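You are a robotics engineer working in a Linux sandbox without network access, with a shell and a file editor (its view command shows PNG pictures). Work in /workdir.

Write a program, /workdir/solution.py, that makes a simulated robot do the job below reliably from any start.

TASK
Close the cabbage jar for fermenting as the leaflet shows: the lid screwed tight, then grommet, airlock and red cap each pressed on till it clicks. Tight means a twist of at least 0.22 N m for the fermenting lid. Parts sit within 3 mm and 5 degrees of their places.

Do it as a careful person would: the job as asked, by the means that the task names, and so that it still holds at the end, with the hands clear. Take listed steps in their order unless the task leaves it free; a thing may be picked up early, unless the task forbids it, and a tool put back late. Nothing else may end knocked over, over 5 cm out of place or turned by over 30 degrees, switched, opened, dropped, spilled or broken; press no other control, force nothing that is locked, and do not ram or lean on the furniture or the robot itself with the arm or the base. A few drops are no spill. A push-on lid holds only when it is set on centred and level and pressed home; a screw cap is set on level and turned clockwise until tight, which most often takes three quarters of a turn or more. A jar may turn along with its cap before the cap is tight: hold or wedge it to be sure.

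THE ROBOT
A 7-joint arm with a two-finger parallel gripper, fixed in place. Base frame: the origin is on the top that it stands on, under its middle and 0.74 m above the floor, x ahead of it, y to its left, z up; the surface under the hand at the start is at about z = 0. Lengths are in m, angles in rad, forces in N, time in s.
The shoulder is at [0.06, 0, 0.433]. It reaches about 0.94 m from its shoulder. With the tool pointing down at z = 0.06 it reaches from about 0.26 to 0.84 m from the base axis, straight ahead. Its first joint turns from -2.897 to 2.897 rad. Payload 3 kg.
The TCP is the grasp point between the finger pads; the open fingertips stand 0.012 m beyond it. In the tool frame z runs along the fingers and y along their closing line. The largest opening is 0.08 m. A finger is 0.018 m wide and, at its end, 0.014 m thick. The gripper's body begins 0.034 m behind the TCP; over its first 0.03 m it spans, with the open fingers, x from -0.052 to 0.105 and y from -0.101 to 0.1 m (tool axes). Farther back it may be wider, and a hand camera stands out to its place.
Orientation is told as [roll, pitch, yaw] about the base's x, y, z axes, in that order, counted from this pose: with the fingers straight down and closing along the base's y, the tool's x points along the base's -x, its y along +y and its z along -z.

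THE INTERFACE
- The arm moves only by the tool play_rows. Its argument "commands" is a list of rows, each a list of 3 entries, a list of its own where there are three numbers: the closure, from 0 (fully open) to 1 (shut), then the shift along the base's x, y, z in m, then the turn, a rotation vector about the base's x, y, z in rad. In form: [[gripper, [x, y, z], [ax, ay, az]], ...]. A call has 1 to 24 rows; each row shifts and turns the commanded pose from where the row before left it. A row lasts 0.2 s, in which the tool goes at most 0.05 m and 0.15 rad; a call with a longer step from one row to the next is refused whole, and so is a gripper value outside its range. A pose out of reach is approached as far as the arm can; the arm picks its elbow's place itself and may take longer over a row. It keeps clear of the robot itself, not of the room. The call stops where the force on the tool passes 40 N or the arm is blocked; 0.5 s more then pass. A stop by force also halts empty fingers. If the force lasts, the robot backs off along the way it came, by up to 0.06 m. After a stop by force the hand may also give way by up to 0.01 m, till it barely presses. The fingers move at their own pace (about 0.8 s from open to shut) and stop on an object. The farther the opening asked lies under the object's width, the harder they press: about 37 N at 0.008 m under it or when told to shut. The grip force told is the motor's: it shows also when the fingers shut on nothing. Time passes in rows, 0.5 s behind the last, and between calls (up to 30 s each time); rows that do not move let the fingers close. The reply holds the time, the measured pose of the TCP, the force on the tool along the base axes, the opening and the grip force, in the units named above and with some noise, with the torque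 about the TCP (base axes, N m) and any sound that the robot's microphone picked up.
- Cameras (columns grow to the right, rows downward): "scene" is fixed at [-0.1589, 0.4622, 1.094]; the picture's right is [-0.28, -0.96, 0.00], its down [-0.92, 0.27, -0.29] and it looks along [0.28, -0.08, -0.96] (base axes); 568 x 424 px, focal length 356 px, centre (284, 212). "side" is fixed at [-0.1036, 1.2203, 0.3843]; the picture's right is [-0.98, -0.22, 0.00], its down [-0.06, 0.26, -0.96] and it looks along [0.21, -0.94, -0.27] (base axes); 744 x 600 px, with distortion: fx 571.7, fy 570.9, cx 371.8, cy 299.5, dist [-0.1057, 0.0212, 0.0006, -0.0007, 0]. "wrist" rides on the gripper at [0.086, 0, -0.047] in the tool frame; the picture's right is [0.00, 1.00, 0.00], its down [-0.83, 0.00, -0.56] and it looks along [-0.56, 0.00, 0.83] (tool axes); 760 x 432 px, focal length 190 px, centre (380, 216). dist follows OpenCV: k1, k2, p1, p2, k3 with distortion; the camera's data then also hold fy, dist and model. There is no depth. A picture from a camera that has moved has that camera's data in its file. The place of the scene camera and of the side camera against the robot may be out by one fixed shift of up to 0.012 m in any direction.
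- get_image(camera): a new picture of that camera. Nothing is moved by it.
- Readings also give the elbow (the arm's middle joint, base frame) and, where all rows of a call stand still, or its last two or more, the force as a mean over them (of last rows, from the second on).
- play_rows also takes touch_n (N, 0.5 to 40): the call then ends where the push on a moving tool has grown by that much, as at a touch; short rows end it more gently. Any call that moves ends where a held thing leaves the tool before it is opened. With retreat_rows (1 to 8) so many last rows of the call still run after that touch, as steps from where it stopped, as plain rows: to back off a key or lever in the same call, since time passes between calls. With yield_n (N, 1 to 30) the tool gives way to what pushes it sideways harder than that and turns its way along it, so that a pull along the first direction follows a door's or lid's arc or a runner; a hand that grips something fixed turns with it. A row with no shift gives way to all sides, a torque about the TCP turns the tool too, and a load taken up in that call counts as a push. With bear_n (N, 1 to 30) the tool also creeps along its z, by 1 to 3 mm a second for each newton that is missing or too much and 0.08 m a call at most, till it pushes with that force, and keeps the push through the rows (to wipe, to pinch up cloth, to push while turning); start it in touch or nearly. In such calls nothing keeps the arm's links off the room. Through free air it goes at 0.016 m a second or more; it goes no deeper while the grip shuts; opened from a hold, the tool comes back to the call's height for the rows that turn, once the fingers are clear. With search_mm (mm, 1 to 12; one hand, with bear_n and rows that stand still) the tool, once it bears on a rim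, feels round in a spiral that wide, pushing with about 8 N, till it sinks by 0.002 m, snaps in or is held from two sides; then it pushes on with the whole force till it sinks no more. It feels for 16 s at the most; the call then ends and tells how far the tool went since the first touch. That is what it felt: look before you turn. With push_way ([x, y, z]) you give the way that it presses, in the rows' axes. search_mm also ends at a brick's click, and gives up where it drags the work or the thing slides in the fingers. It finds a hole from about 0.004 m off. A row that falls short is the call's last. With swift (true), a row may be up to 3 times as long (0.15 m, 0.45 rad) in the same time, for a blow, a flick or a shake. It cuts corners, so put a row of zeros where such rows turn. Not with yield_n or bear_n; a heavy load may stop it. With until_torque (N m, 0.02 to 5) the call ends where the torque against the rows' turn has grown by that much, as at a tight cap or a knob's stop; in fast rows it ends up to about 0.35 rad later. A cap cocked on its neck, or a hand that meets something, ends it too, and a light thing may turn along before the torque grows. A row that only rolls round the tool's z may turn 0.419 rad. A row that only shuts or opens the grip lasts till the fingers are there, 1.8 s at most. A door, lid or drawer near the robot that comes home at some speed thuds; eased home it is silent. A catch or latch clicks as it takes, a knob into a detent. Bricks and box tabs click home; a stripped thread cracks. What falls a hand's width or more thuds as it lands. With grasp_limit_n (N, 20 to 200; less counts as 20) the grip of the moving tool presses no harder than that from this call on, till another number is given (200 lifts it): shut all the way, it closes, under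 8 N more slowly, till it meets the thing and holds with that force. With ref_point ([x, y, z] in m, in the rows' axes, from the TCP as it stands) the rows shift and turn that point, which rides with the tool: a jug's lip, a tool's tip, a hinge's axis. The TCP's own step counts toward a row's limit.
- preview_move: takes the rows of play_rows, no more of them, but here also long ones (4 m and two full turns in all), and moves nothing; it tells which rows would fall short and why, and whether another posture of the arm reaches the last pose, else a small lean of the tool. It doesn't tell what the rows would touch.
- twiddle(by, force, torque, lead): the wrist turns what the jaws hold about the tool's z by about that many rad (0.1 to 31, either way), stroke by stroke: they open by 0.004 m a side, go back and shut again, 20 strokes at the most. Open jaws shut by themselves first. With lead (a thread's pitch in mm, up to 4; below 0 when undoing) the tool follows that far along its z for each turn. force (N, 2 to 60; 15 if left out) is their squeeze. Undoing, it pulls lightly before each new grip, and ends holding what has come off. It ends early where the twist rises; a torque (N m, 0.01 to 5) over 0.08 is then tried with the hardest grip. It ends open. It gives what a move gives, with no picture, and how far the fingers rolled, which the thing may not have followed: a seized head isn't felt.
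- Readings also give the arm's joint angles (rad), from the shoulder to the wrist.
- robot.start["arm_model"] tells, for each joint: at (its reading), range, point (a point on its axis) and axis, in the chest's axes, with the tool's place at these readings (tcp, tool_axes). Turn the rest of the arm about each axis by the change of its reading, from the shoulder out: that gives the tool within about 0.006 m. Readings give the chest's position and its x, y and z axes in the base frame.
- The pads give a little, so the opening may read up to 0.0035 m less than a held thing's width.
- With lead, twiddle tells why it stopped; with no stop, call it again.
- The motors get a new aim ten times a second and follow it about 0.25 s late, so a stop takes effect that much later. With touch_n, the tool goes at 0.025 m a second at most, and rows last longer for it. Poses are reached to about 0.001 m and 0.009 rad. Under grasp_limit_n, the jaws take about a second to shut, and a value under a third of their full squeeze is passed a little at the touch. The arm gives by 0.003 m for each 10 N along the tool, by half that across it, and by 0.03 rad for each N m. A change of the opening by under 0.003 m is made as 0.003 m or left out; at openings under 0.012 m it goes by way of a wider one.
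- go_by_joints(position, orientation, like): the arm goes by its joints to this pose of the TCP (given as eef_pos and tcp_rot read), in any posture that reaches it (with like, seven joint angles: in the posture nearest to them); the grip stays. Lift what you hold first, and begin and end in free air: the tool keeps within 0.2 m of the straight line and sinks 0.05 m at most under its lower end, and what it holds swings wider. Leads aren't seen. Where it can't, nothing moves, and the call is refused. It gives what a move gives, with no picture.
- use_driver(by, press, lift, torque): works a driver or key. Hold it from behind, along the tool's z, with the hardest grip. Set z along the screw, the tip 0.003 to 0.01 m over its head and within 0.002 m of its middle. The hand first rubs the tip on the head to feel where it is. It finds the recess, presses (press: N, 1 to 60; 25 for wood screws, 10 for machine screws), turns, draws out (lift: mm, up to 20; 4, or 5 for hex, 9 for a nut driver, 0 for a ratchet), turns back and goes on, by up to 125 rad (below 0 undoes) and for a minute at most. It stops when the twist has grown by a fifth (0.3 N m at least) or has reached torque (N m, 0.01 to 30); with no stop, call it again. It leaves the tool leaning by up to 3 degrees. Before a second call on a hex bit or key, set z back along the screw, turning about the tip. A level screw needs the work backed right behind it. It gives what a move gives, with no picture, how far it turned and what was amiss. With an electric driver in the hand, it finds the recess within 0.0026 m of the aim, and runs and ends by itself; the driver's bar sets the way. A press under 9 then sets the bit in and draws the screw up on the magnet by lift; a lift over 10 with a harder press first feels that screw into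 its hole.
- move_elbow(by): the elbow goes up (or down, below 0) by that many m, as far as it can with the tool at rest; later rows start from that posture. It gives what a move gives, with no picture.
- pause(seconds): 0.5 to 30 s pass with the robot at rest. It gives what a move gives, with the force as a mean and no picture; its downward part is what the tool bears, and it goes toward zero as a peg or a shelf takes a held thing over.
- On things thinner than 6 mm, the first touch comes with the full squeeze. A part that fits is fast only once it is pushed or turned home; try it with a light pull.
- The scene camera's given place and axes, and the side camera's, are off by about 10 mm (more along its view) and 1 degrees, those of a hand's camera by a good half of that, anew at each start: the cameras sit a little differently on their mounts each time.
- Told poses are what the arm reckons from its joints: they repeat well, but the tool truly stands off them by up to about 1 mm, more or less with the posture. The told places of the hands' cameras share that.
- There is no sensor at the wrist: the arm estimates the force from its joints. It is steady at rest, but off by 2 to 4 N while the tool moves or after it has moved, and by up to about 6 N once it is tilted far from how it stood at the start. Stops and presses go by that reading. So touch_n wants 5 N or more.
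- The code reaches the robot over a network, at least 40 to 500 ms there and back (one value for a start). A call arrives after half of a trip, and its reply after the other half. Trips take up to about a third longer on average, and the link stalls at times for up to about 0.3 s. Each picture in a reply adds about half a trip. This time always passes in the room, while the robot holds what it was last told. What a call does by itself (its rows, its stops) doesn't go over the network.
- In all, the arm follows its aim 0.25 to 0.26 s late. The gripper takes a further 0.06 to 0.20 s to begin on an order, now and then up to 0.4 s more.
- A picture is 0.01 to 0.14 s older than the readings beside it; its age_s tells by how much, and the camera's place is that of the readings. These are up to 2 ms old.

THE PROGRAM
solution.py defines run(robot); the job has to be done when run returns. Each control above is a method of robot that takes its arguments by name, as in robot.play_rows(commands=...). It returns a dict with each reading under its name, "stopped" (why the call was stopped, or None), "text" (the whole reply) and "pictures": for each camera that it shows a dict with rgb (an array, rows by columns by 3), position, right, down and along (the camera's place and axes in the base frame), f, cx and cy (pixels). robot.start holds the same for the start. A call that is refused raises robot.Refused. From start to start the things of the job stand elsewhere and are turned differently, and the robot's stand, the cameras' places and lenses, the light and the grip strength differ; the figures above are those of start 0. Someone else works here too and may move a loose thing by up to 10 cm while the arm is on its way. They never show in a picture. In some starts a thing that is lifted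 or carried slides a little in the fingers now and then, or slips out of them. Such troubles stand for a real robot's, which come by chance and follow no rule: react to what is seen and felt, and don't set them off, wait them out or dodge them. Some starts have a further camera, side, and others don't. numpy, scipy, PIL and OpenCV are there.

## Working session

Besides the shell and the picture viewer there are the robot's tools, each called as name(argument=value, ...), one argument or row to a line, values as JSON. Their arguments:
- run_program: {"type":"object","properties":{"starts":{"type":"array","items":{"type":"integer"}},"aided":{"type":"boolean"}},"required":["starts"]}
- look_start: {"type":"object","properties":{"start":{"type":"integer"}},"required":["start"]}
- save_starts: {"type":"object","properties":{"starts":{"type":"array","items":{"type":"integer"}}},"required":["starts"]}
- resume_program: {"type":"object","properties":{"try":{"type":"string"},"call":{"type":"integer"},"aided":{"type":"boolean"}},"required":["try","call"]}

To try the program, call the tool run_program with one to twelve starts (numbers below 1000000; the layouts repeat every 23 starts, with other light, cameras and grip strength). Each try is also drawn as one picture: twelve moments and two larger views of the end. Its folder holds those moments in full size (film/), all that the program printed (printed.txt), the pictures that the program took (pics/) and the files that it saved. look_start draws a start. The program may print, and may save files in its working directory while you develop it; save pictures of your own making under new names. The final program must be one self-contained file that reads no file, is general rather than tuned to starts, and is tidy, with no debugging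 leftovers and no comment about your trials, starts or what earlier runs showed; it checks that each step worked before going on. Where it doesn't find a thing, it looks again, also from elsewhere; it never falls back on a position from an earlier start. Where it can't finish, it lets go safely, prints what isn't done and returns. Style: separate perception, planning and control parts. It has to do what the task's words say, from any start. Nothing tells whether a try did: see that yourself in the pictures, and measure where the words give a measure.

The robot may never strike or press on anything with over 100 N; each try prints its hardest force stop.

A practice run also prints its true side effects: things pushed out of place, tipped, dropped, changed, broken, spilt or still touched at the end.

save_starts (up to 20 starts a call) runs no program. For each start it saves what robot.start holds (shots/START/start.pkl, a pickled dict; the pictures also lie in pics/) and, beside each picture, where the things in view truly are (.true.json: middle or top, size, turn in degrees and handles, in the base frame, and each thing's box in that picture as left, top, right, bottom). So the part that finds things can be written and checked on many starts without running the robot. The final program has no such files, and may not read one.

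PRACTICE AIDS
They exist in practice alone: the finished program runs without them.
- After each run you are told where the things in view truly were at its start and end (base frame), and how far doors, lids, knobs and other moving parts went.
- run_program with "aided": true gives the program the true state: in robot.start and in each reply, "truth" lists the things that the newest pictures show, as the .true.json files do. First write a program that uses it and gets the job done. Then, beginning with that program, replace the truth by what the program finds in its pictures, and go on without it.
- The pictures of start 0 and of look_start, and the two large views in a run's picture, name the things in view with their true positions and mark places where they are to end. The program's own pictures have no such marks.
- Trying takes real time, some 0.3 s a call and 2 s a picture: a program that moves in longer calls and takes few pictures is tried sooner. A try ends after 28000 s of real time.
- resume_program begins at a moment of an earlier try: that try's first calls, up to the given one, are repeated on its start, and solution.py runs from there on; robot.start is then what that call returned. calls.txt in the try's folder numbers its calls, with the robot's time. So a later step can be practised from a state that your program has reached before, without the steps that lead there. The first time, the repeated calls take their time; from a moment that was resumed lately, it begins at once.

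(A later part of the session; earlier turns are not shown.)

run_program(
  starts=[341,342,343,344,345,346,347,348,349,350,351,352],
)

```text
start 341: the program ran to its end; ended at 996 s after 645 calls; force stops 0; side effects: none; picture: runs/116_start341/film.png
truly, at the start (base frame, m): cabbage jar middle [0.315, 0.314, 0.075], turned -93.0 degrees; cabbage follower middle [0.116, 0.279, 0.023], turned 26.0 degrees; stoneware weight middle [0.186, 0.509, 0.014], turned 169.0 degrees; jar gasket middle [0.359, 0.58, 0.018], turned -70.0 degrees; airlock bell middle [0.479, -0.129, 0.018], turned -89.0 degrees; fermenting lid middle [0.504, 0.356, 0.019], turned 87.0 degrees; lid grommet middle [0.484, -0.028, 0.009], turned -43.0 degrees; airlock body middle [0.327, 0.143, 0.018], turned 9.0 degrees; airlock cap middle [0.46, -0.062, 0.006], turned 99.0 degrees; airlock block middle [0.232, 0.088, 0.012], turned -110.0 degrees; gasket rest middle [0.359, 0.58, 0.008], turned -70.0 degrees
truly, at the end (base frame, m): cabbage jar middle [0.315, 0.314, 0.075], turned -94.0 degrees; cabbage follower middle [0.316, 0.314, 0.115], turned -11.0 degrees; stoneware weight middle [0.316, 0.314, 0.111], turned 158.0 degrees; jar gasket middle [0.315, 0.314, 0.132], turned -130.0 degrees; airlock bell middle [0.315, 0.313, 0.208], turned -174.0 degrees; fermenting lid middle [0.315, 0.314, 0.153], turned 106.0 degrees; lid grommet middle [0.315, 0.314, 0.171], turned -61.0 degrees; airlock body middle [0.315, 0.314, 0.201], turned -176.0 degrees; airlock cap middle [0.315, 0.314, 0.239], turned -71.0 degrees; airlock block middle [0.232, 0.088, 0.012], turned -110.0 degrees
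follower: it is not in the hand
The jar is closed.

start 342: the program ran to its end; ended at 805 s after 512 calls; force stops 0; side effects: none; picture: runs/116_start342/film.png
truly, at the start (base frame, m): cabbage jar middle [0.384, 0.086, 0.075], turned -84.0 degrees; cabbage follower middle [0.231, 0.268, 0.023], turned -147.0 degrees; stoneware weight middle [0.238, 0.513, 0.014], turned -165.0 degrees; jar gasket middle [0.444, 0.363, 0.018], turned -51.0 degrees; airlock bell middle [0.249, -0.266, 0.018], turned -43.0 degrees; fermenting lid middle [0.402, -0.11, 0.019], turned -124.0 degrees; lid grommet middle [0.36, -0.256, 0.009], turned -103.0 degrees; airlock body middle [0.244, 0.103, 0.018], turned -162.0 degrees; airlock cap middle [0.395, -0.325, 0.006], turned 140.0 degrees; sauerkraut leaflet middle [0.621, -0.236, 0.133], turned -88.0 degrees; airlock block middle [0.26, -0.11, 0.012], turned -90.0 degrees
truly, at the end (base frame, m): cabbage jar middle [0.383, 0.086, 0.075], turned -88.0 degrees; cabbage follower middle [0.383, 0.086, 0.115], turned 168.0 degrees; stoneware weight middle [0.383, 0.085, 0.111], turned 131.0 degrees; jar gasket middle [0.383, 0.085, 0.132], turned 93.0 degrees; airlock bell middle [0.383, 0.085, 0.208], turned 17.0 degrees; fermenting lid middle [0.383, 0.086, 0.153], turned 81.0 degrees; lid grommet middle [0.383, 0.086, 0.171], turned -48.0 degrees; airlock body middle [0.383, 0.086, 0.201], turned 24.0 degrees; airlock cap middle [0.383, 0.086, 0.237], turned -160.0 degrees; airlock block middle [0.26, -0.11, 0.012], turned -90.0 degrees
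The jar is closed.

start 343: the program ran to its end; ended at 794 s after 472 calls; force stops 0; side effects: none; picture: runs/116_start343/film.png
truly, at the start (base frame, m): cabbage jar middle [0.12, 0.424, 0.075], turned 45.0 degrees; cabbage follower middle [0.339, 0.545, 0.023], turned 152.0 degrees; stoneware weight middle [0.106, 0.779, 0.014], turned -63.0 degrees; jar gasket middle [0.338, 0.778, 0.018], turned -74.0 degrees; airlock bell middle [0.369, 0.012, 0.018], turned -138.0 degrees; fermenting lid middle [0.37, 0.26, 0.019], turned -90.0 degrees; lid grommet middle [0.268, 0.109, 0.009], turned -78.0 degrees; airlock body middle [0.278, 0.399, 0.018], turned 73.0 degrees; airlock cap middle [0.343, 0.128, 0.006], turned 89.0 degrees; airlock block middle [0.21, 0.24, 0.012], turned -90.0 degrees
truly, at the end (base frame, m): cabbage jar middle [0.12, 0.423, 0.075], turned 44.0 degrees; cabbage follower middle [0.12, 0.423, 0.115], turned -59.0 degrees; stoneware weight middle [0.12, 0.423, 0.111], turned 107.0 degrees; jar gasket middle [0.12, 0.422, 0.132], turned -98.0 degrees; airlock bell middle [0.119, 0.424, 0.208], turned -56.0 degrees; fermenting lid middle [0.12, 0.423, 0.153], turned 159.0 degrees; lid grommet middle [0.12, 0.423, 0.171], turned -30.0 degrees; airlock body middle [0.12, 0.423, 0.201], turned 79.0 degrees; airlock cap middle [0.12, 0.424, 0.239], turned -171.0 degrees; airlock block middle [0.21, 0.24, 0.012], turned -90.0 degrees
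The jar is closed.

start 344: the program ran to its end; ended at 899 s after 540 calls; force stops 0; side effects: none; picture: runs/116_start344/film.png
truly, at the start (base frame, m): cabbage jar middle [0.318, 0.411, 0.075], turned 141.0 degrees; cabbage follower middle [0.17, 0.616, 0.023], turned 3.0 degrees; stoneware weight middle [0.125, 0.786, 0.014], turned 39.0 degrees; jar gasket middle [0.331, 0.691, 0.018], turned -93.0 degrees; airlock bell middle [0.184, 0.395, 0.018], turned 24.0 degrees; fermenting lid middle [0.289, 0.176, 0.019], turned -6.0 degrees; lid grommet middle [0.289, -0.029, 0.009], turned -55.0 degrees; airlock body middle [0.08, 0.394, 0.018], turned -138.0 degrees; airlock cap middle [0.313, 0.042, 0.006], turned 154.0 degrees
truly, at the end (base frame, m): cabbage jar middle [0.317, 0.411, 0.075], turned 138.0 degrees; cabbage follower middle [0.317, 0.411, 0.115], turned -70.0 degrees; stoneware weight middle [0.317, 0.411, 0.111], turned -173.0 degrees; jar gasket middle [0.317, 0.41, 0.132], turned -70.0 degrees; airlock bell middle [0.318, 0.412, 0.208], turned -136.0 degrees; fermenting lid middle [0.317, 0.411, 0.153], turned -169.0 degrees; lid grommet middle [0.317, 0.411, 0.171], turned 15.0 degrees; airlock body middle [0.317, 0.411, 0.201], turned 41.0 degrees; airlock cap middle [0.317, 0.411, 0.237], turned 139.0 degrees; airlock block middle [0.16, 0.19, 0.012], turned -90.0 degrees
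cap: it is not in the hand
The jar is closed.

start 345: the program ran to its end; ended at 880 s after 502 calls; force stops 0; side effects: none; picture: runs/116_start345/film.png
truly, at the start (base frame, m): cabbage jar middle [0.301, 0.401, 0.075], turned 179.0 degrees; cabbage follower middle [0.205, 0.611, 0.023], turned 84.0 degrees; stoneware weight middle [-0.009, 0.607, 0.014], turned -89.0 degrees; jar gasket middle [0.4, 0.599, 0.018], turned -111.0 degrees; airlock bell middle [0.295, -0.019, 0.018], turned 96.0 degrees; fermenting lid middle [0.376, 0.231, 0.019], turned -98.0 degrees; lid grommet middle [0.155, 0.397, 0.009], turned -143.0 degrees; airlock body middle [0.192, -0.027, 0.018], turned 5.0 degrees; airlock cap middle [0.155, 0.293, 0.006], turned -43.0 degrees; sauerkraut leaflet middle [0.585, 0.156, 0.133], turned -87.0 degrees; gasket rest middle [0.4, 0.599, 0.008], turned -111.0 degrees
truly, at the end (base frame, m): cabbage jar middle [0.301, 0.401, 0.075], turned 176.0 degrees; cabbage follower middle [0.301, 0.401, 0.115], turned -38.0 degrees; stoneware weight middle [0.302, 0.401, 0.111], turned -92.0 degrees; jar gasket middle [0.301, 0.401, 0.132], turned -42.0 degrees; airlock bell middle [0.301, 0.402, 0.208], turned 156.0 degrees; fermenting lid middle [0.301, 0.401, 0.153], turned 110.0 degrees; lid grommet middle [0.301, 0.401, 0.171], turned 7.0 degrees; airlock body middle [0.301, 0.401, 0.201], turned 20.0 degrees; airlock cap middle [0.301, 0.401, 0.239], turned -63.0 degrees; airlock block middle [0.21, 0.14, 0.012], turned -90.0 degrees
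The jar is closed.

start 346: the program ran to its end; ended at 806 s after 509 calls; force stops 0; side effects: none; picture: runs/116_start346/film.png
truly, at the start (base frame, m): cabbage jar middle [0.383, 0.254, 0.075], turned 30.0 degrees; cabbage follower middle [0.68, 0.282, 0.023], turned -153.0 degrees; stoneware weight middle [0.711, 0.522, 0.014], turned -83.0 degrees; jar gasket middle [0.768, 0.095, 0.018], turned -128.0 degrees; airlock bell middle [0.329, -0.219, 0.018], turned -61.0 degrees; fermenting lid middle [0.497, -0.05, 0.019], turned -173.0 degrees; lid grommet middle [0.301, -0.158, 0.009], turned 38.0 degrees; airlock body middle [0.575, 0.158, 0.018], turned -15.0 degrees; airlock cap middle [0.427, -0.173, 0.006], turned -139.0 degrees; sauerkraut leaflet middle [0.516, -0.338, 0.133], turned -137.0 degrees; airlock block middle [0.318, 0.021, 0.012], turned -135.0 degrees
truly, at the end (base frame, m): cabbage jar middle [0.383, 0.254, 0.075], turned 28.0 degrees; cabbage follower middle [0.383, 0.254, 0.115], turned 25.0 degrees; stoneware weight middle [0.384, 0.254, 0.111], turned -5.0 degrees; jar gasket middle [0.383, 0.253, 0.132], turned 170.0 degrees; airlock bell middle [0.384, 0.255, 0.208], turned -54.0 degrees; fermenting lid middle [0.383, 0.254, 0.153], turned 45.0 degrees; lid grommet middle [0.383, 0.254, 0.171], turned 107.0 degrees; airlock body middle [0.383, 0.254, 0.201], turned 58.0 degrees; airlock cap middle [0.383, 0.254, 0.237], turned -120.0 degrees; airlock block middle [0.318, 0.021, 0.012], turned -135.0 degrees
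The jar is closed.

start 347: the program ran to its end; ended at 868 s after 544 calls; force stops 0; side effects: none; picture: runs/116_start347/film.png
truly, at the start (base frame, m): cabbage jar middle [0.416, -0.09, 0.075], turned 156.0 degrees; cabbage follower middle [0.578, 0.126, 0.023], turned 92.0 degrees; stoneware weight middle [0.196, 0.075, 0.014], turned -142.0 degrees; jar gasket middle [0.34, 0.185, 0.018], turned -61.0 degrees; airlock bell middle [0.699, -0.471, 0.018], turned 60.0 degrees; fermenting lid middle [0.714, -0.143, 0.019], turned -30.0 degrees; lid grommet middle [0.67, -0.371, 0.009], turned 143.0 degrees; airlock body middle [0.829, -0.305, 0.018], turned -45.0 degrees; airlock cap middle [0.621, -0.052, 0.006], turned -153.0 degrees; gasket rest middle [0.34, 0.185, 0.008], turned -61.0 degrees; airlock block middle [0.615, -0.247, 0.012], turned -45.0 degrees
truly, at the end (base frame, m): cabbage jar middle [0.415, -0.09, 0.075], turned 155.0 degrees; cabbage follower middle [0.416, -0.089, 0.115], turned 151.0 degrees; stoneware weight middle [0.417, -0.09, 0.111], turned 58.0 degrees; jar gasket middle [0.414, -0.09, 0.132], turned -80.0 degrees; airlock bell middle [0.415, -0.089, 0.208], turned -89.0 degrees; fermenting lid middle [0.415, -0.09, 0.153], turned -141.0 degrees; lid grommet middle [0.415, -0.09, 0.171], turned 72.0 degrees; airlock body middle [0.415, -0.09, 0.201], turned -20.0 degrees; airlock cap middle [0.415, -0.09, 0.239], turned 138.0 degrees
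The jar is closed.

start 348: the program ran to its end; ended at 1525 s after 935 calls; force stops 0; side effects: none; picture: runs/116_start348/film.png
truly, at the start (base frame, m): cabbage jar middle [0.681, 0.118, 0.075], turned -72.0 degrees; cabbage follower middle [0.537, 0.405, 0.023], turned 116.0 degrees; stoneware weight middle [0.715, 0.531, 0.014], turned 38.0 degrees; jar gasket middle [0.774, 0.381, 0.018], turned -140.0 degrees; airlock bell middle [0.459, 0.191, 0.018], turned -114.0 degrees; fermenting lid middle [0.49, 0.021, 0.019], turned -134.0 degrees; lid grommet middle [0.446, 0.319, 0.009], turned -89.0 degrees; airlock body middle [0.195, 0.122, 0.018], turned -79.0 degrees; airlock cap middle [0.358, -0.115, 0.006], turned 122.0 degrees; sauerkraut leaflet middle [0.503, -0.266, 0.133], turned -138.0 degrees; airlock block middle [0.318, 0.092, 0.012], turned -135.0 degrees
truly, at the end (base frame, m): cabbage jar middle [0.681, 0.118, 0.075], turned -73.0 degrees; cabbage follower middle [0.681, 0.118, 0.115], turned -63.0 degrees; stoneware weight middle [0.681, 0.118, 0.111], turned -77.0 degrees; jar gasket middle [0.681, 0.118, 0.132], turned -12.0 degrees; airlock bell middle [0.681, 0.119, 0.208], turned -33.0 degrees; fermenting lid middle [0.681, 0.118, 0.153], turned 42.0 degrees; lid grommet middle [0.681, 0.118, 0.171], turned -14.0 degrees; airlock body middle [0.681, 0.118, 0.201], turned -114.0 degrees; airlock cap middle [0.681, 0.118, 0.239], turned -67.0 degrees; airlock block middle [0.318, 0.092, 0.012], turned -135.0 degrees
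follower: it has slipped out of the fingers
weight: it is not where it was
lid: it is not in the hand
airlock: it has slipped out of the fingers
bell: it has slipped out of the fingers
The jar is closed.

start 349: the program ran to its end; ended at 959 s after 558 calls; force stops 0; side effects: none; picture: runs/116_start349/film.png
truly, at the start (base frame, m): cabbage jar middle [0.424, 0.144, 0.075], turned 98.0 degrees; cabbage follower middle [0.197, 0.18, 0.023], turned -114.0 degrees; stoneware weight middle [0.251, 0.387, 0.014], turned -7.0 degrees; jar gasket middle [0.473, 0.382, 0.018], turned -70.0 degrees; airlock bell middle [0.223, -0.32, 0.018], turned 30.0 degrees; fermenting lid middle [0.407, -0.058, 0.019], turned 52.0 degrees; lid grommet middle [0.368, -0.192, 0.009], turned -51.0 degrees; airlock body middle [0.21, 0.044, 0.018], turned -62.0 degrees; airlock cap middle [0.286, -0.247, 0.006], turned 24.0 degrees; airlock block middle [0.26, -0.11, 0.012], turned -90.0 degrees
truly, at the end (base frame, m): cabbage jar middle [0.423, 0.144, 0.075], turned 97.0 degrees; cabbage follower middle [0.423, 0.144, 0.115], turned 14.0 degrees; stoneware weight middle [0.423, 0.144, 0.111], turned -169.0 degrees; jar gasket middle [0.424, 0.145, 0.132], turned -10.0 degrees; airlock bell middle [0.424, 0.144, 0.208], turned -137.0 degrees; fermenting lid middle [0.423, 0.144, 0.153], turned 111.0 degrees; lid grommet middle [0.423, 0.144, 0.171], turned 160.0 degrees; airlock body middle [0.423, 0.144, 0.201], turned 17.0 degrees; airlock cap middle [0.424, 0.144, 0.239], turned -107.0 degrees; sauerkraut leaflet middle [0.644, -0.053, 0.133], turned -89.0 degrees
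The jar is closed.

start 350: the program ran to its end; ended at 1142 s after 638 calls; force stops 0; side effects: none; picture: runs/116_start350/film.png
truly, at the start (base frame, m): cabbage jar middle [0.62, 0.17, 0.075], turned -168.0 degrees; cabbage follower middle [0.471, 0.341, 0.023], turned -49.0 degrees; stoneware weight middle [0.665, 0.456, 0.014], turned -7.0 degrees; jar gasket middle [0.795, 0.324, 0.018], turned -152.0 degrees; airlock bell middle [0.391, 0.084, 0.018], turned 77.0 degrees; fermenting lid middle [0.502, 0.015, 0.019], turned -132.0 degrees; lid grommet middle [0.342, -0.048, 0.009], turned 130.0 degrees; airlock body middle [0.218, 0.046, 0.018], turned -24.0 degrees; airlock cap middle [0.424, -0.163, 0.006], turned -123.0 degrees; airlock block middle [0.277, 0.163, 0.012], turned -120.0 degrees
truly, at the end (base frame, m): cabbage jar middle [0.62, 0.17, 0.075], turned -171.0 degrees; cabbage follower middle [0.62, 0.17, 0.115], turned 173.0 degrees; stoneware weight middle [0.62, 0.171, 0.111], turned -118.0 degrees; jar gasket middle [0.62, 0.169, 0.132], turned 93.0 degrees; airlock bell middle [0.619, 0.17, 0.208], turned -43.0 degrees; fermenting lid middle [0.62, 0.17, 0.153], turned 65.0 degrees; lid grommet middle [0.62, 0.17, 0.171], turned 160.0 degrees; airlock body middle [0.62, 0.17, 0.201], turned 35.0 degrees; airlock cap middle [0.62, 0.17, 0.237], turned 28.0 degrees; airlock block middle [0.277, 0.163, 0.012], turned -120.0 degrees
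follower: it is not in the hand
gasket: it has slipped out of the fingers
The jar is closed.

start 351: the program ran to its end; ended at 953 s after 586 calls; force stops 0; side effects: none; picture: runs/116_start351/film.png
truly, at the start (base frame, m): cabbage jar middle [0.43, 0.543, 0.075], turned 108.0 degrees; cabbage follower middle [0.166, 0.58, 0.023], turned 160.0 degrees; stoneware weight middle [0.192, 0.804, 0.014], turned -120.0 degrees; jar gasket middle [0.369, 0.743, 0.018], turned -90.0 degrees; airlock bell middle [0.26, 0.136, 0.018], turned -154.0 degrees; fermenting lid middle [0.392, 0.268, 0.019], turned 101.0 degrees; lid grommet middle [0.276, 0.564, 0.009], turned -154.0 degrees; airlock body middle [0.206, 0.41, 0.018], turned 28.0 degrees; airlock cap middle [0.45, 0.084, 0.006], turned -38.0 degrees; sauerkraut leaflet middle [0.614, 0.205, 0.133], turned -93.0 degrees
truly, at the end (base frame, m): cabbage jar middle [0.43, 0.543, 0.075], turned 107.0 degrees; cabbage follower middle [0.431, 0.543, 0.115], turned 98.0 degrees; stoneware weight middle [0.43, 0.544, 0.111], turned -160.0 degrees; jar gasket middle [0.43, 0.543, 0.132], turned 40.0 degrees; airlock bell middle [0.431, 0.542, 0.208], turned -142.0 degrees; fermenting lid middle [0.43, 0.543, 0.153], turned 146.0 degrees; lid grommet middle [0.43, 0.543, 0.171], turned -1.0 degrees; airlock body middle [0.43, 0.543, 0.201], turned 149.0 degrees; airlock cap middle [0.43, 0.543, 0.239], turned -26.0 degrees; airlock block middle [0.26, 0.29, 0.012], turned -90.0 degrees
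cap: it is not in the hand
The jar is closed.

start 352: the program ran to its end; ended at 927 s after 499 calls; force stops 0; side effects: none; picture: runs/116_start352/film.png
truly, at the start (base frame, m): cabbage jar middle [0.425, 0.15, 0.075], turned -111.0 degrees; cabbage follower middle [0.224, 0.053, 0.023], turned 171.0 degrees; stoneware weight middle [0.029, 0.403, 0.014], turned -121.0 degrees; jar gasket middle [0.3, 0.406, 0.018], turned -29.0 degrees; airlock bell middle [0.442, -0.204, 0.018], turned -126.0 degrees; fermenting lid middle [0.575, 0.022, 0.019], turned -35.0 degrees; lid grommet middle [0.356, -0.083, 0.009], turned 0.0 degrees; airlock body middle [0.709, -0.207, 0.018], turned 122.0 degrees; airlock cap middle [0.665, -0.086, 0.006], turned -140.0 degrees; airlock block middle [0.474, -0.106, 0.012], turned -45.0 degrees; sauerkraut leaflet middle [0.818, 0.057, 0.133], turned -44.0 degrees
truly, at the end (base frame, m): cabbage jar middle [0.425, 0.149, 0.075], turned -114.0 degrees; cabbage follower middle [0.425, 0.15, 0.115], turned 1.0 degrees; stoneware weight middle [0.425, 0.15, 0.111], turned 61.0 degrees; jar gasket middle [0.426, 0.15, 0.132], turned -72.0 degrees; airlock bell middle [0.425, 0.149, 0.208], turned -75.0 degrees; fermenting lid middle [0.425, 0.149, 0.153], turned -77.0 degrees; lid grommet middle [0.425, 0.149, 0.171], turned -2.0 degrees; airlock body middle [0.425, 0.149, 0.201], turned 38.0 degrees; airlock cap middle [0.425, 0.149, 0.239], turned 110.0 degrees; airlock block middle [0.474, -0.106, 0.012], turned -45.0 degrees
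The jar is closed.
```

run_program(
  starts=[353,354,355,356,357,358,359,360,361,362,363,364],
)

```text
start 353: the program ran to its end; ended at 843 s after 501 calls; force stops 0; side effects: none; picture: runs/117_start353/film.png
truly, at the start (base frame, m): cabbage jar middle [0.312, 0.211, 0.075], turned -96.0 degrees; cabbage follower middle [0.111, 0.304, 0.023], turned -75.0 degrees; stoneware weight middle [0.266, 0.59, 0.014], turned -105.0 degrees; jar gasket middle [0.424, 0.464, 0.018], turned -84.0 degrees; airlock bell middle [0.281, -0.156, 0.018], turned 53.0 degrees; fermenting lid middle [0.377, 0.035, 0.019], turned -95.0 degrees; lid grommet middle [0.22, -0.211, 0.009], turned -138.0 degrees; airlock body middle [0.452, 0.205, 0.018], turned -119.0 degrees; airlock cap middle [0.434, -0.127, 0.006], turned -17.0 degrees; sauerkraut leaflet middle [0.65, -0.129, 0.133], turned -96.0 degrees; airlock block middle [0.26, -0.01, 0.012], turned -90.0 degrees
truly, at the end (base frame, m): cabbage jar middle [0.311, 0.211, 0.075], turned -99.0 degrees; cabbage follower middle [0.311, 0.212, 0.115], turned -118.0 degrees; stoneware weight middle [0.311, 0.211, 0.111], turned -138.0 degrees; jar gasket middle [0.312, 0.211, 0.132], turned 115.0 degrees; airlock bell middle [0.312, 0.21, 0.208], turned 133.0 degrees; fermenting lid middle [0.311, 0.211, 0.153], turned 121.0 degrees; lid grommet middle [0.311, 0.211, 0.171], turned -50.0 degrees; airlock body middle [0.311, 0.211, 0.201], turned 48.0 degrees; airlock cap middle [0.311, 0.211, 0.239], turned 43.0 degrees; airlock block middle [0.26, -0.01, 0.012], turned -90.0 degrees
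The jar is closed.

start 354: the program ran to its end; ended at 794 s after 485 calls; force stops 0; side effects: none; picture: runs/117_start354/film.png
truly, at the start (base frame, m): cabbage jar middle [0.448, -0.143, 0.075], turned -178.0 degrees; cabbage follower middle [0.659, -0.248, 0.023], turned -5.0 degrees; stoneware weight middle [0.742, -0.03, 0.014], turned 111.0 degrees; jar gasket middle [0.662, -0.468, 0.018], turned 167.0 degrees; airlock bell middle [0.269, -0.041, 0.018], turned 128.0 degrees; fermenting lid middle [0.221, -0.392, 0.019], turned 2.0 degrees; lid grommet middle [0.342, -0.132, 0.009], turned 178.0 degrees; airlock body middle [0.267, -0.187, 0.045], turned -42.0 degrees; airlock cap middle [0.023, -0.348, 0.006], turned 163.0 degrees
truly, at the end (base frame, m): cabbage jar middle [0.448, -0.143, 0.075], turned 179.0 degrees; cabbage follower middle [0.448, -0.143, 0.115], turned -47.0 degrees; stoneware weight middle [0.448, -0.143, 0.111], turned 79.0 degrees; jar gasket middle [0.448, -0.143, 0.132], turned 106.0 degrees; airlock bell middle [0.447, -0.142, 0.208], turned 119.0 degrees; fermenting lid middle [0.448, -0.143, 0.153], turned 40.0 degrees; lid grommet middle [0.448, -0.143, 0.171], turned -93.0 degrees; airlock body middle [0.448, -0.143, 0.201], turned -42.0 degrees; airlock cap middle [0.448, -0.143, 0.239], turned 162.0 degrees; airlock block middle [0.275, -0.218, 0.012], turned -171.0 degrees
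The jar is closed.

start 355: the program ran to its end; ended at 946 s after 541 calls; force stops 0; side effects: none; picture: runs/117_start355/film.png
truly, at the start (base frame, m): cabbage jar middle [0.403, -0.139, 0.075], turned 86.0 degrees; cabbage follower middle [0.417, 0.119, 0.023], turned 19.0 degrees; stoneware weight middle [0.174, -0.209, 0.014], turned -97.0 degrees; jar gasket middle [0.204, 0.167, 0.018], turned 20.0 degrees; airlock bell middle [0.842, -0.157, 0.018], turned 144.0 degrees; fermenting lid middle [0.64, 0.07, 0.019], turned 0.0 degrees; lid grommet middle [0.887, -0.053, 0.009], turned -141.0 degrees; airlock body middle [0.587, -0.148, 0.018], turned -24.0 degrees; airlock cap middle [0.789, 0.048, 0.006], turned 120.0 degrees; airlock block middle [0.66, -0.09, 0.012], turned 0.0 degrees; sauerkraut leaflet middle [0.773, 0.269, 0.133], turned 0.0 degrees
truly, at the end (base frame, m): cabbage jar middle [0.403, -0.139, 0.075], turned 84.0 degrees; cabbage follower middle [0.403, -0.139, 0.115], turned 97.0 degrees; stoneware weight middle [0.403, -0.14, 0.111], turned -42.0 degrees; jar gasket middle [0.403, -0.14, 0.132], turned -41.0 degrees; airlock bell middle [0.403, -0.14, 0.208], turned -46.0 degrees; fermenting lid middle [0.403, -0.139, 0.153], turned -19.0 degrees; lid grommet middle [0.403, -0.139, 0.171], turned 47.0 degrees; airlock body middle [0.403, -0.139, 0.201], turned -35.0 degrees; airlock cap middle [0.403, -0.139, 0.239], turned -29.0 degrees
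weight: it is not where it was
The jar is closed.

start 356: the program ran to its end; ended at 1003 s after 660 calls; force stops 0; side effects: none; picture: runs/117_start356/film.png
truly, at the start (base frame, m): cabbage jar middle [0.739, 0.048, 0.075], turned -153.0 degrees; cabbage follower middle [0.577, 0.34, 0.023], turned 129.0 degrees; stoneware weight middle [0.749, 0.457, 0.014], turned -95.0 degrees; jar gasket middle [0.866, 0.231, 0.018], turned -131.0 degrees; airlock bell middle [0.468, -0.196, 0.018], turned 63.0 degrees; fermenting lid middle [0.531, -0.035, 0.019], turned 100.0 degrees; lid grommet middle [0.342, 0.047, 0.009], turned -52.0 degrees; airlock body middle [0.292, -0.195, 0.018], turned -84.0 degrees; airlock cap middle [0.33, -0.096, 0.006], turned -80.0 degrees; sauerkraut leaflet middle [0.561, -0.31, 0.133], turned -133.0 degrees
truly, at the end (base frame, m): cabbage jar middle [0.738, 0.049, 0.075], turned -156.0 degrees; cabbage follower middle [0.738, 0.048, 0.115], turned 71.0 degrees; stoneware weight middle [0.739, 0.048, 0.111], turned 61.0 degrees; jar gasket middle [0.738, 0.049, 0.132], turned -12.0 degrees; airlock bell middle [0.739, 0.048, 0.208], turned 54.0 degrees; fermenting lid middle [0.738, 0.049, 0.153], turned 71.0 degrees; lid grommet middle [0.738, 0.049, 0.171], turned -14.0 degrees; airlock body middle [0.738, 0.049, 0.201], turned -67.0 degrees; airlock cap middle [0.738, 0.049, 0.237], turned -178.0 degrees; airlock block middle [0.389, 0.021, 0.012], turned -135.0 degrees
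cap: it has slipped out of the fingers
The jar is closed.

start 357: the program ran to its end; ended at 1102 s after 606 calls; force stops 0; side effects: none; picture: runs/117_start357/film.png
truly, at the start (base frame, m): cabbage jar middle [0.689, 0.12, 0.075], turned -54.0 degrees; cabbage follower middle [0.451, 0.361, 0.023], turned -131.0 degrees; stoneware weight middle [0.721, 0.53, 0.014], turned -68.0 degrees; jar gasket middle [0.818, 0.308, 0.018], turned -116.0 degrees; airlock bell middle [0.298, -0.02, 0.018], turned 155.0 degrees; fermenting lid middle [0.486, -0.069, 0.019], turned 130.0 degrees; lid grommet middle [0.615, -0.03, 0.009], turned 76.0 degrees; airlock body middle [0.489, 0.16, 0.018], turned -17.0 degrees; airlock cap middle [0.316, -0.166, 0.006], turned -107.0 degrees; airlock block middle [0.389, 0.021, 0.012], turned -135.0 degrees
truly, at the end (base frame, m): cabbage jar middle [0.689, 0.12, 0.075], turned -55.0 degrees; cabbage follower middle [0.689, 0.12, 0.115], turned 48.0 degrees; stoneware weight middle [0.69, 0.119, 0.111], turned 112.0 degrees; jar gasket middle [0.689, 0.12, 0.132], turned -10.0 degrees; airlock bell middle [0.689, 0.12, 0.208], turned 168.0 degrees; fermenting lid middle [0.689, 0.12, 0.153], turned 149.0 degrees; lid grommet middle [0.689, 0.12, 0.171], turned -22.0 degrees; airlock body middle [0.689, 0.12, 0.201], turned 83.0 degrees; airlock cap middle [0.689, 0.12, 0.239], turned 74.0 degrees; airlock block middle [0.389, 0.021, 0.012], turned -135.0 degrees
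cap: it stands too high
The jar is closed.

start 358: the program ran to its end; ended at 750 s after 470 calls; force stops 0; side effects: none; picture: runs/117_start358/film.png
truly, at the start (base frame, m): cabbage jar middle [0.509, -0.013, 0.075], turned 128.0 degrees; cabbage follower middle [0.369, 0.239, 0.023], turned -166.0 degrees; stoneware weight middle [0.585, 0.309, 0.014], turned -52.0 degrees; jar gasket middle [0.736, 0.075, 0.018], turned -111.0 degrees; airlock bell middle [0.378, -0.046, 0.018], turned -130.0 degrees; fermenting lid middle [0.375, -0.219, 0.019], turned -135.0 degrees; lid grommet middle [0.217, -0.312, 0.009], turned -16.0 degrees; airlock body middle [0.241, -0.048, 0.018], turned 49.0 degrees; airlock cap middle [0.23, -0.228, 0.006], turned -44.0 degrees; gasket rest middle [0.736, 0.075, 0.008], turned -111.0 degrees
truly, at the end (base frame, m): cabbage jar middle [0.509, -0.013, 0.075], turned 128.0 degrees; cabbage follower middle [0.51, -0.013, 0.115], turned -86.0 degrees; stoneware weight middle [0.509, -0.012, 0.111], turned -72.0 degrees; jar gasket middle [0.509, -0.011, 0.132], turned -178.0 degrees; airlock bell middle [0.509, -0.014, 0.208], turned 26.0 degrees; fermenting lid middle [0.509, -0.013, 0.153], turned -175.0 degrees; lid grommet middle [0.509, -0.013, 0.171], turned 87.0 degrees; airlock body middle [0.509, -0.013, 0.201], turned 2.0 degrees; airlock cap middle [0.509, -0.013, 0.237], turned 6.0 degrees; airlock block middle [0.247, -0.12, 0.012], turned -135.0 degrees
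The jar is closed.

start 359: the program ran to its end; ended at 768 s after 485 calls; force stops 0; side effects: none; picture: runs/117_start359/film.png
truly, at the start (base frame, m): cabbage jar middle [0.528, -0.041, 0.075], turned 83.0 degrees; cabbage follower middle [0.391, 0.195, 0.023], turned -171.0 degrees; stoneware weight middle [0.529, 0.307, 0.014], turned 134.0 degrees; jar gasket middle [0.756, 0.052, 0.018], turned -105.0 degrees; airlock bell middle [0.298, -0.023, 0.018], turned 102.0 degrees; fermenting lid middle [0.425, -0.205, 0.019], turned -134.0 degrees; lid grommet middle [0.248, -0.336, 0.009], turned 69.0 degrees; airlock body middle [0.272, 0.076, 0.018], turned 152.0 degrees; airlock cap middle [0.246, -0.249, 0.006], turned 130.0 degrees; gasket rest middle [0.756, 0.052, 0.008], turned -105.0 degrees; airlock block middle [0.247, -0.12, 0.012], turned -135.0 degrees
truly, at the end (base frame, m): cabbage jar middle [0.527, -0.041, 0.075], turned 81.0 degrees; cabbage follower middle [0.528, -0.04, 0.115], turned -132.0 degrees; stoneware weight middle [0.527, -0.04, 0.111], turned 23.0 degrees; jar gasket middle [0.528, -0.039, 0.132], turned 105.0 degrees; airlock bell middle [0.528, -0.04, 0.208], turned 100.0 degrees; fermenting lid middle [0.527, -0.041, 0.153], turned 144.0 degrees; lid grommet middle [0.527, -0.041, 0.171], turned -119.0 degrees; airlock body middle [0.527, -0.041, 0.201], turned -2.0 degrees; airlock cap middle [0.527, -0.041, 0.239], turned 2.0 degrees; airlock block middle [0.247, -0.12, 0.012], turned -135.0 degrees
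The jar is closed.

start 360: the program ran to its end; ended at 571 s after 330 calls; force stops 0; side effects: none; picture: runs/117_start360/film.png
truly, at the start (base frame, m): cabbage jar middle [0.406, 0.235, 0.075], turned 57.0 degrees; cabbage follower middle [0.606, 0.312, 0.023], turned -119.0 degrees; stoneware weight middle [0.761, 0.454, 0.014], turned -136.0 degrees; jar gasket middle [0.846, 0.182, 0.018], turned -130.0 degrees; airlock bell middle [0.34, 0.064, 0.018], turned 101.0 degrees; fermenting lid middle [0.519, -0.074, 0.019], turned -135.0 degrees; lid grommet middle [0.603, 0.07, 0.009], turned -13.0 degrees; airlock body middle [0.515, 0.116, 0.018], turned 118.0 degrees; airlock cap middle [0.296, -0.122, 0.006], turned 34.0 degrees; airlock block middle [0.389, 0.021, 0.012], turned -135.0 degrees; sauerkraut leaflet middle [0.577, -0.34, 0.133], turned -129.0 degrees
truly, at the end (base frame, m): cabbage jar middle [0.406, 0.235, 0.075], turned 57.0 degrees; cabbage follower middle [0.406, 0.235, 0.115], turned 100.0 degrees; stoneware weight middle [0.847, 0.426, 0.014], turned -137.0 degrees; jar gasket middle [0.846, 0.182, 0.018], turned -130.0 degrees; airlock bell middle [0.34, 0.064, 0.018], turned 101.0 degrees; fermenting lid middle [0.519, -0.074, 0.019], turned -135.0 degrees; lid grommet middle [0.603, 0.07, 0.009], turned -13.0 degrees; airlock body middle [0.515, 0.116, 0.018], turned 118.0 degrees; airlock cap middle [0.296, -0.122, 0.006], turned 34.0 degrees; airlock block middle [0.389, 0.021, 0.012], turned -135.0 degrees
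weight: it is not where it was
weight: the arm finds no way there
weight: the arm finds no way there
weight: the arm finds no way there
weight: the arm finds no way there
weight: the arm finds no way there
weight: the arm finds no way there
weight: the arm finds no way there
Stopped: the weight did not get to its place. Not done: weight, gasket, lid, grommet, airlock, bell, cap.

start 361: the program ran to its end; ended at 977 s after 635 calls; force stops 0; side effects: none; picture: runs/117_start361/film.png
truly, at the start (base frame, m): cabbage jar middle [0.343, -0.195, 0.075], turned -14.0 degrees; cabbage follower middle [0.261, 0.049, 0.023], turned -170.0 degrees; stoneware weight middle [0.204, 0.201, 0.014], turned 27.0 degrees; jar gasket middle [0.545, 0.02, 0.018], turned -124.0 degrees; airlock bell middle [0.24, -0.548, 0.018], turned 114.0 degrees; fermenting lid middle [0.32, -0.435, 0.019], turned 101.0 degrees; lid grommet middle [0.208, -0.247, 0.009], turned 110.0 degrees; airlock body middle [0.187, -0.56, 0.018], turned 2.0 degrees; airlock cap middle [0.489, -0.538, 0.006], turned -121.0 degrees; airlock block middle [0.184, -0.425, 0.012], turned -93.0 degrees; sauerkraut leaflet middle [0.642, -0.543, 0.133], turned -90.0 degrees
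truly, at the end (base frame, m): cabbage jar middle [0.43, -0.142, 0.075], turned -17.0 degrees; cabbage follower middle [0.43, -0.14, 0.115], turned 148.0 degrees; stoneware weight middle [0.43, -0.14, 0.111], turned -36.0 degrees; jar gasket middle [0.429, -0.142, 0.132], turned 107.0 degrees; airlock bell middle [0.431, -0.143, 0.208], turned -76.0 degrees; fermenting lid middle [0.43, -0.142, 0.153], turned 148.0 degrees; lid grommet middle [0.43, -0.142, 0.171], turned 147.0 degrees; airlock body middle [0.43, -0.142, 0.201], turned -160.0 degrees; airlock cap middle [0.43, -0.142, 0.239], turned 169.0 degrees; gasket rest middle [0.545, 0.02, 0.008], turned -124.0 degrees
gasket: it does not sit right
gasket: the jar is not where it was
The jar is closed.

start 362: the program ran to its end; ended at 1256 s after 722 calls; force stops 0; side effects: none; picture: runs/117_start362/film.png
truly, at the start (base frame, m): cabbage jar middle [0.429, -0.361, 0.075], turned 61.0 degrees; cabbage follower middle [0.119, -0.214, 0.023], turned 66.0 degrees; stoneware weight middle [0.276, 0.079, 0.014], turned -121.0 degrees; jar gasket middle [0.449, -0.117, 0.018], turned -65.0 degrees; airlock bell middle [0.371, -0.75, 0.018], turned -100.0 degrees; fermenting lid middle [0.365, -0.599, 0.019], turned -85.0 degrees; lid grommet middle [0.217, -0.352, 0.009], turned -7.0 degrees; airlock body middle [0.18, -0.44, 0.018], turned 43.0 degrees; airlock cap middle [0.136, -0.652, 0.006], turned 8.0 degrees; airlock block middle [0.15, -0.487, 0.012], turned -59.0 degrees
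truly, at the end (base frame, m): cabbage jar middle [0.429, -0.361, 0.075], turned 60.0 degrees; cabbage follower middle [0.429, -0.361, 0.115], turned 90.0 degrees; stoneware weight middle [0.428, -0.361, 0.111], turned 47.0 degrees; jar gasket middle [0.429, -0.36, 0.132], turned 114.0 degrees; airlock bell middle [0.428, -0.361, 0.208], turned 110.0 degrees; fermenting lid middle [0.429, -0.361, 0.153], turned 29.0 degrees; lid grommet middle [0.429, -0.361, 0.171], turned 71.0 degrees; airlock body middle [0.429, -0.361, 0.201], turned 7.0 degrees; airlock cap middle [0.429, -0.361, 0.237], turned 58.0 degrees; gasket rest middle [0.449, -0.117, 0.008], turned -65.0 degrees
lid: it has slipped out of the fingers
lid: it has slipped out of the fingers
airlock: it has slipped out of the fingers
The jar is closed.

start 363: the program ran to its end; ended at 773 s after 427 calls; force stops 0; side effects: none; picture: runs/117_start363/film.png
truly, at the start (base frame, m): cabbage jar middle [0.353, -0.09, 0.075], turned 144.0 degrees; cabbage follower middle [0.565, 0.129, 0.023], turned -103.0 degrees; stoneware weight middle [0.473, 0.311, 0.014], turned -81.0 degrees; jar gasket middle [0.691, -0.084, 0.018], turned -166.0 degrees; airlock bell middle [0.028, -0.218, 0.018], turned -110.0 degrees; fermenting lid middle [0.281, -0.303, 0.019], turned 110.0 degrees; lid grommet middle [0.459, -0.227, 0.009], turned 1.0 degrees; airlock body middle [0.326, 0.128, 0.018], turned 148.0 degrees; airlock cap middle [0.067, -0.322, 0.006], turned -3.0 degrees; sauerkraut leaflet middle [0.399, -0.51, 0.133], turned -130.0 degrees; airlock block middle [0.177, -0.191, 0.012], turned -135.0 degrees
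truly, at the end (base frame, m): cabbage jar middle [0.353, -0.09, 0.075], turned 144.0 degrees; cabbage follower middle [0.353, -0.09, 0.115], turned -133.0 degrees; stoneware weight middle [0.353, -0.09, 0.111], turned -146.0 degrees; jar gasket middle [0.351, -0.09, 0.132], turned -126.0 degrees; fermenting lid middle [0.353, -0.09, 0.153], turned -50.0 degrees; lid grommet middle [0.353, -0.09, 0.171], turned 4.0 degrees; airlock body middle [0.353, -0.09, 0.201], turned -15.0 degrees; airlock cap middle [0.353, -0.09, 0.239], turned 67.0 degrees; airlock block middle [0.177, -0.191, 0.012], turned -135.0 degrees
The jar is closed.

start 364: the program ran to its end; ended at 804 s after 496 calls; force stops 0; side effects: none; picture: runs/117_start364/film.png
truly, at the start (base frame, m): cabbage jar middle [0.315, 0.314, 0.075], turned -93.0 degrees; cabbage follower middle [0.116, 0.279, 0.023], turned 26.0 degrees; stoneware weight middle [0.186, 0.509, 0.014], turned 169.0 degrees; jar gasket middle [0.359, 0.58, 0.018], turned -70.0 degrees; airlock bell middle [0.479, -0.129, 0.018], turned -89.0 degrees; fermenting lid middle [0.504, 0.356, 0.019], turned 87.0 degrees; lid grommet middle [0.484, -0.028, 0.009], turned -43.0 degrees; airlock body middle [0.327, 0.143, 0.018], turned 9.0 degrees; airlock cap middle [0.46, -0.062, 0.006], turned 99.0 degrees; sauerkraut leaflet middle [0.671, 0.039, 0.133], turned -89.0 degrees; airlock block middle [0.232, 0.088, 0.012], turned -110.0 degrees
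truly, at the end (base frame, m): cabbage jar middle [0.315, 0.313, 0.075], turned -97.0 degrees; cabbage follower middle [0.314, 0.313, 0.115], turned -19.0 degrees; stoneware weight middle [0.315, 0.313, 0.111], turned -175.0 degrees; jar gasket middle [0.315, 0.313, 0.132], turned -4.0 degrees; airlock bell middle [0.314, 0.313, 0.208], turned -149.0 degrees; fermenting lid middle [0.315, 0.313, 0.153], turned -87.0 degrees; lid grommet middle [0.315, 0.313, 0.171], turned -152.0 degrees; airlock body middle [0.315, 0.313, 0.201], turned 179.0 degrees; airlock cap middle [0.315, 0.313, 0.239], turned 99.0 degrees; airlock block middle [0.232, 0.088, 0.012], turned -110.0 degrees
The jar is closed.
```

View /workdir/runs/116_start348/film.png

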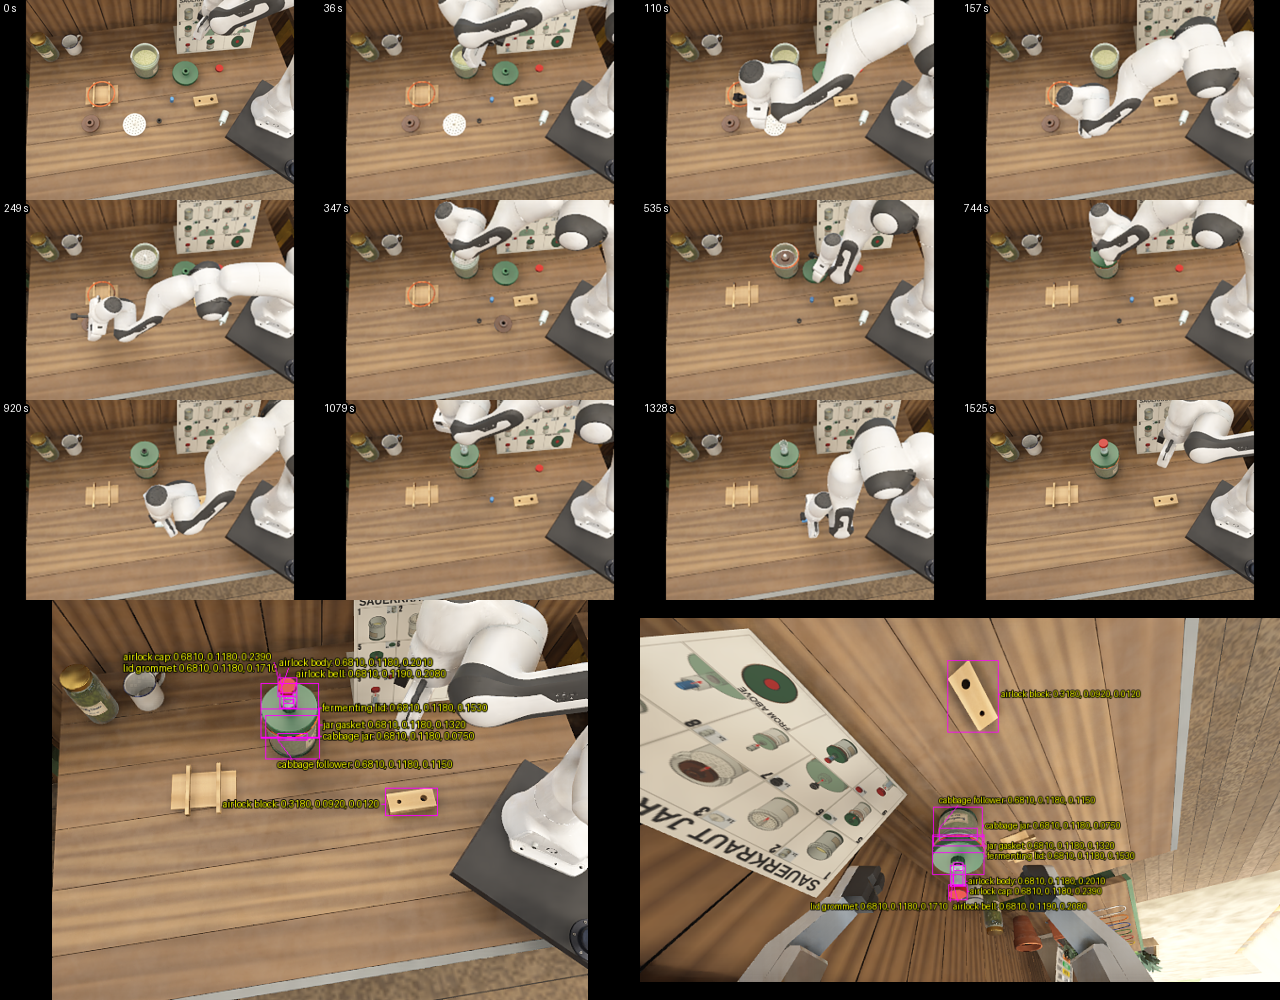

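```bash
cd /workdir; cmp solution.py dev/final_d.py && echo same; ls runs/117_start360 runs/117_start361; cat runs/117_start360/printed.txt; echo ----; cat runs/117_start361/printed.txt; echo; wc -l runs/117_start360/calls.txt runs/117_start361/calls.txt
```

```text
same
runs/117_start360:
calls.txt
film
film.png
pics
printed.txt
solution.py

runs/117_start361:
calls.txt
film
film.png
pics
printed.txt
solution.py
weight: it is not where it was
weight: the arm finds no way there
weight: the arm finds no way there
weight: the arm finds no way there
weight: the arm finds no way there
weight: the arm finds no way there
weight: the arm finds no way there
weight: the arm finds no way there
Stopped: the weight did not get to its place. Not done: weight, gasket, lid, grommet, airlock, bell, cap.
----
gasket: it does not sit right
gasket: the jar is not where it was
The jar is closed.

  330 runs/117_start360/calls.txt
  635 runs/117_start361/calls.txt
  965 total
```

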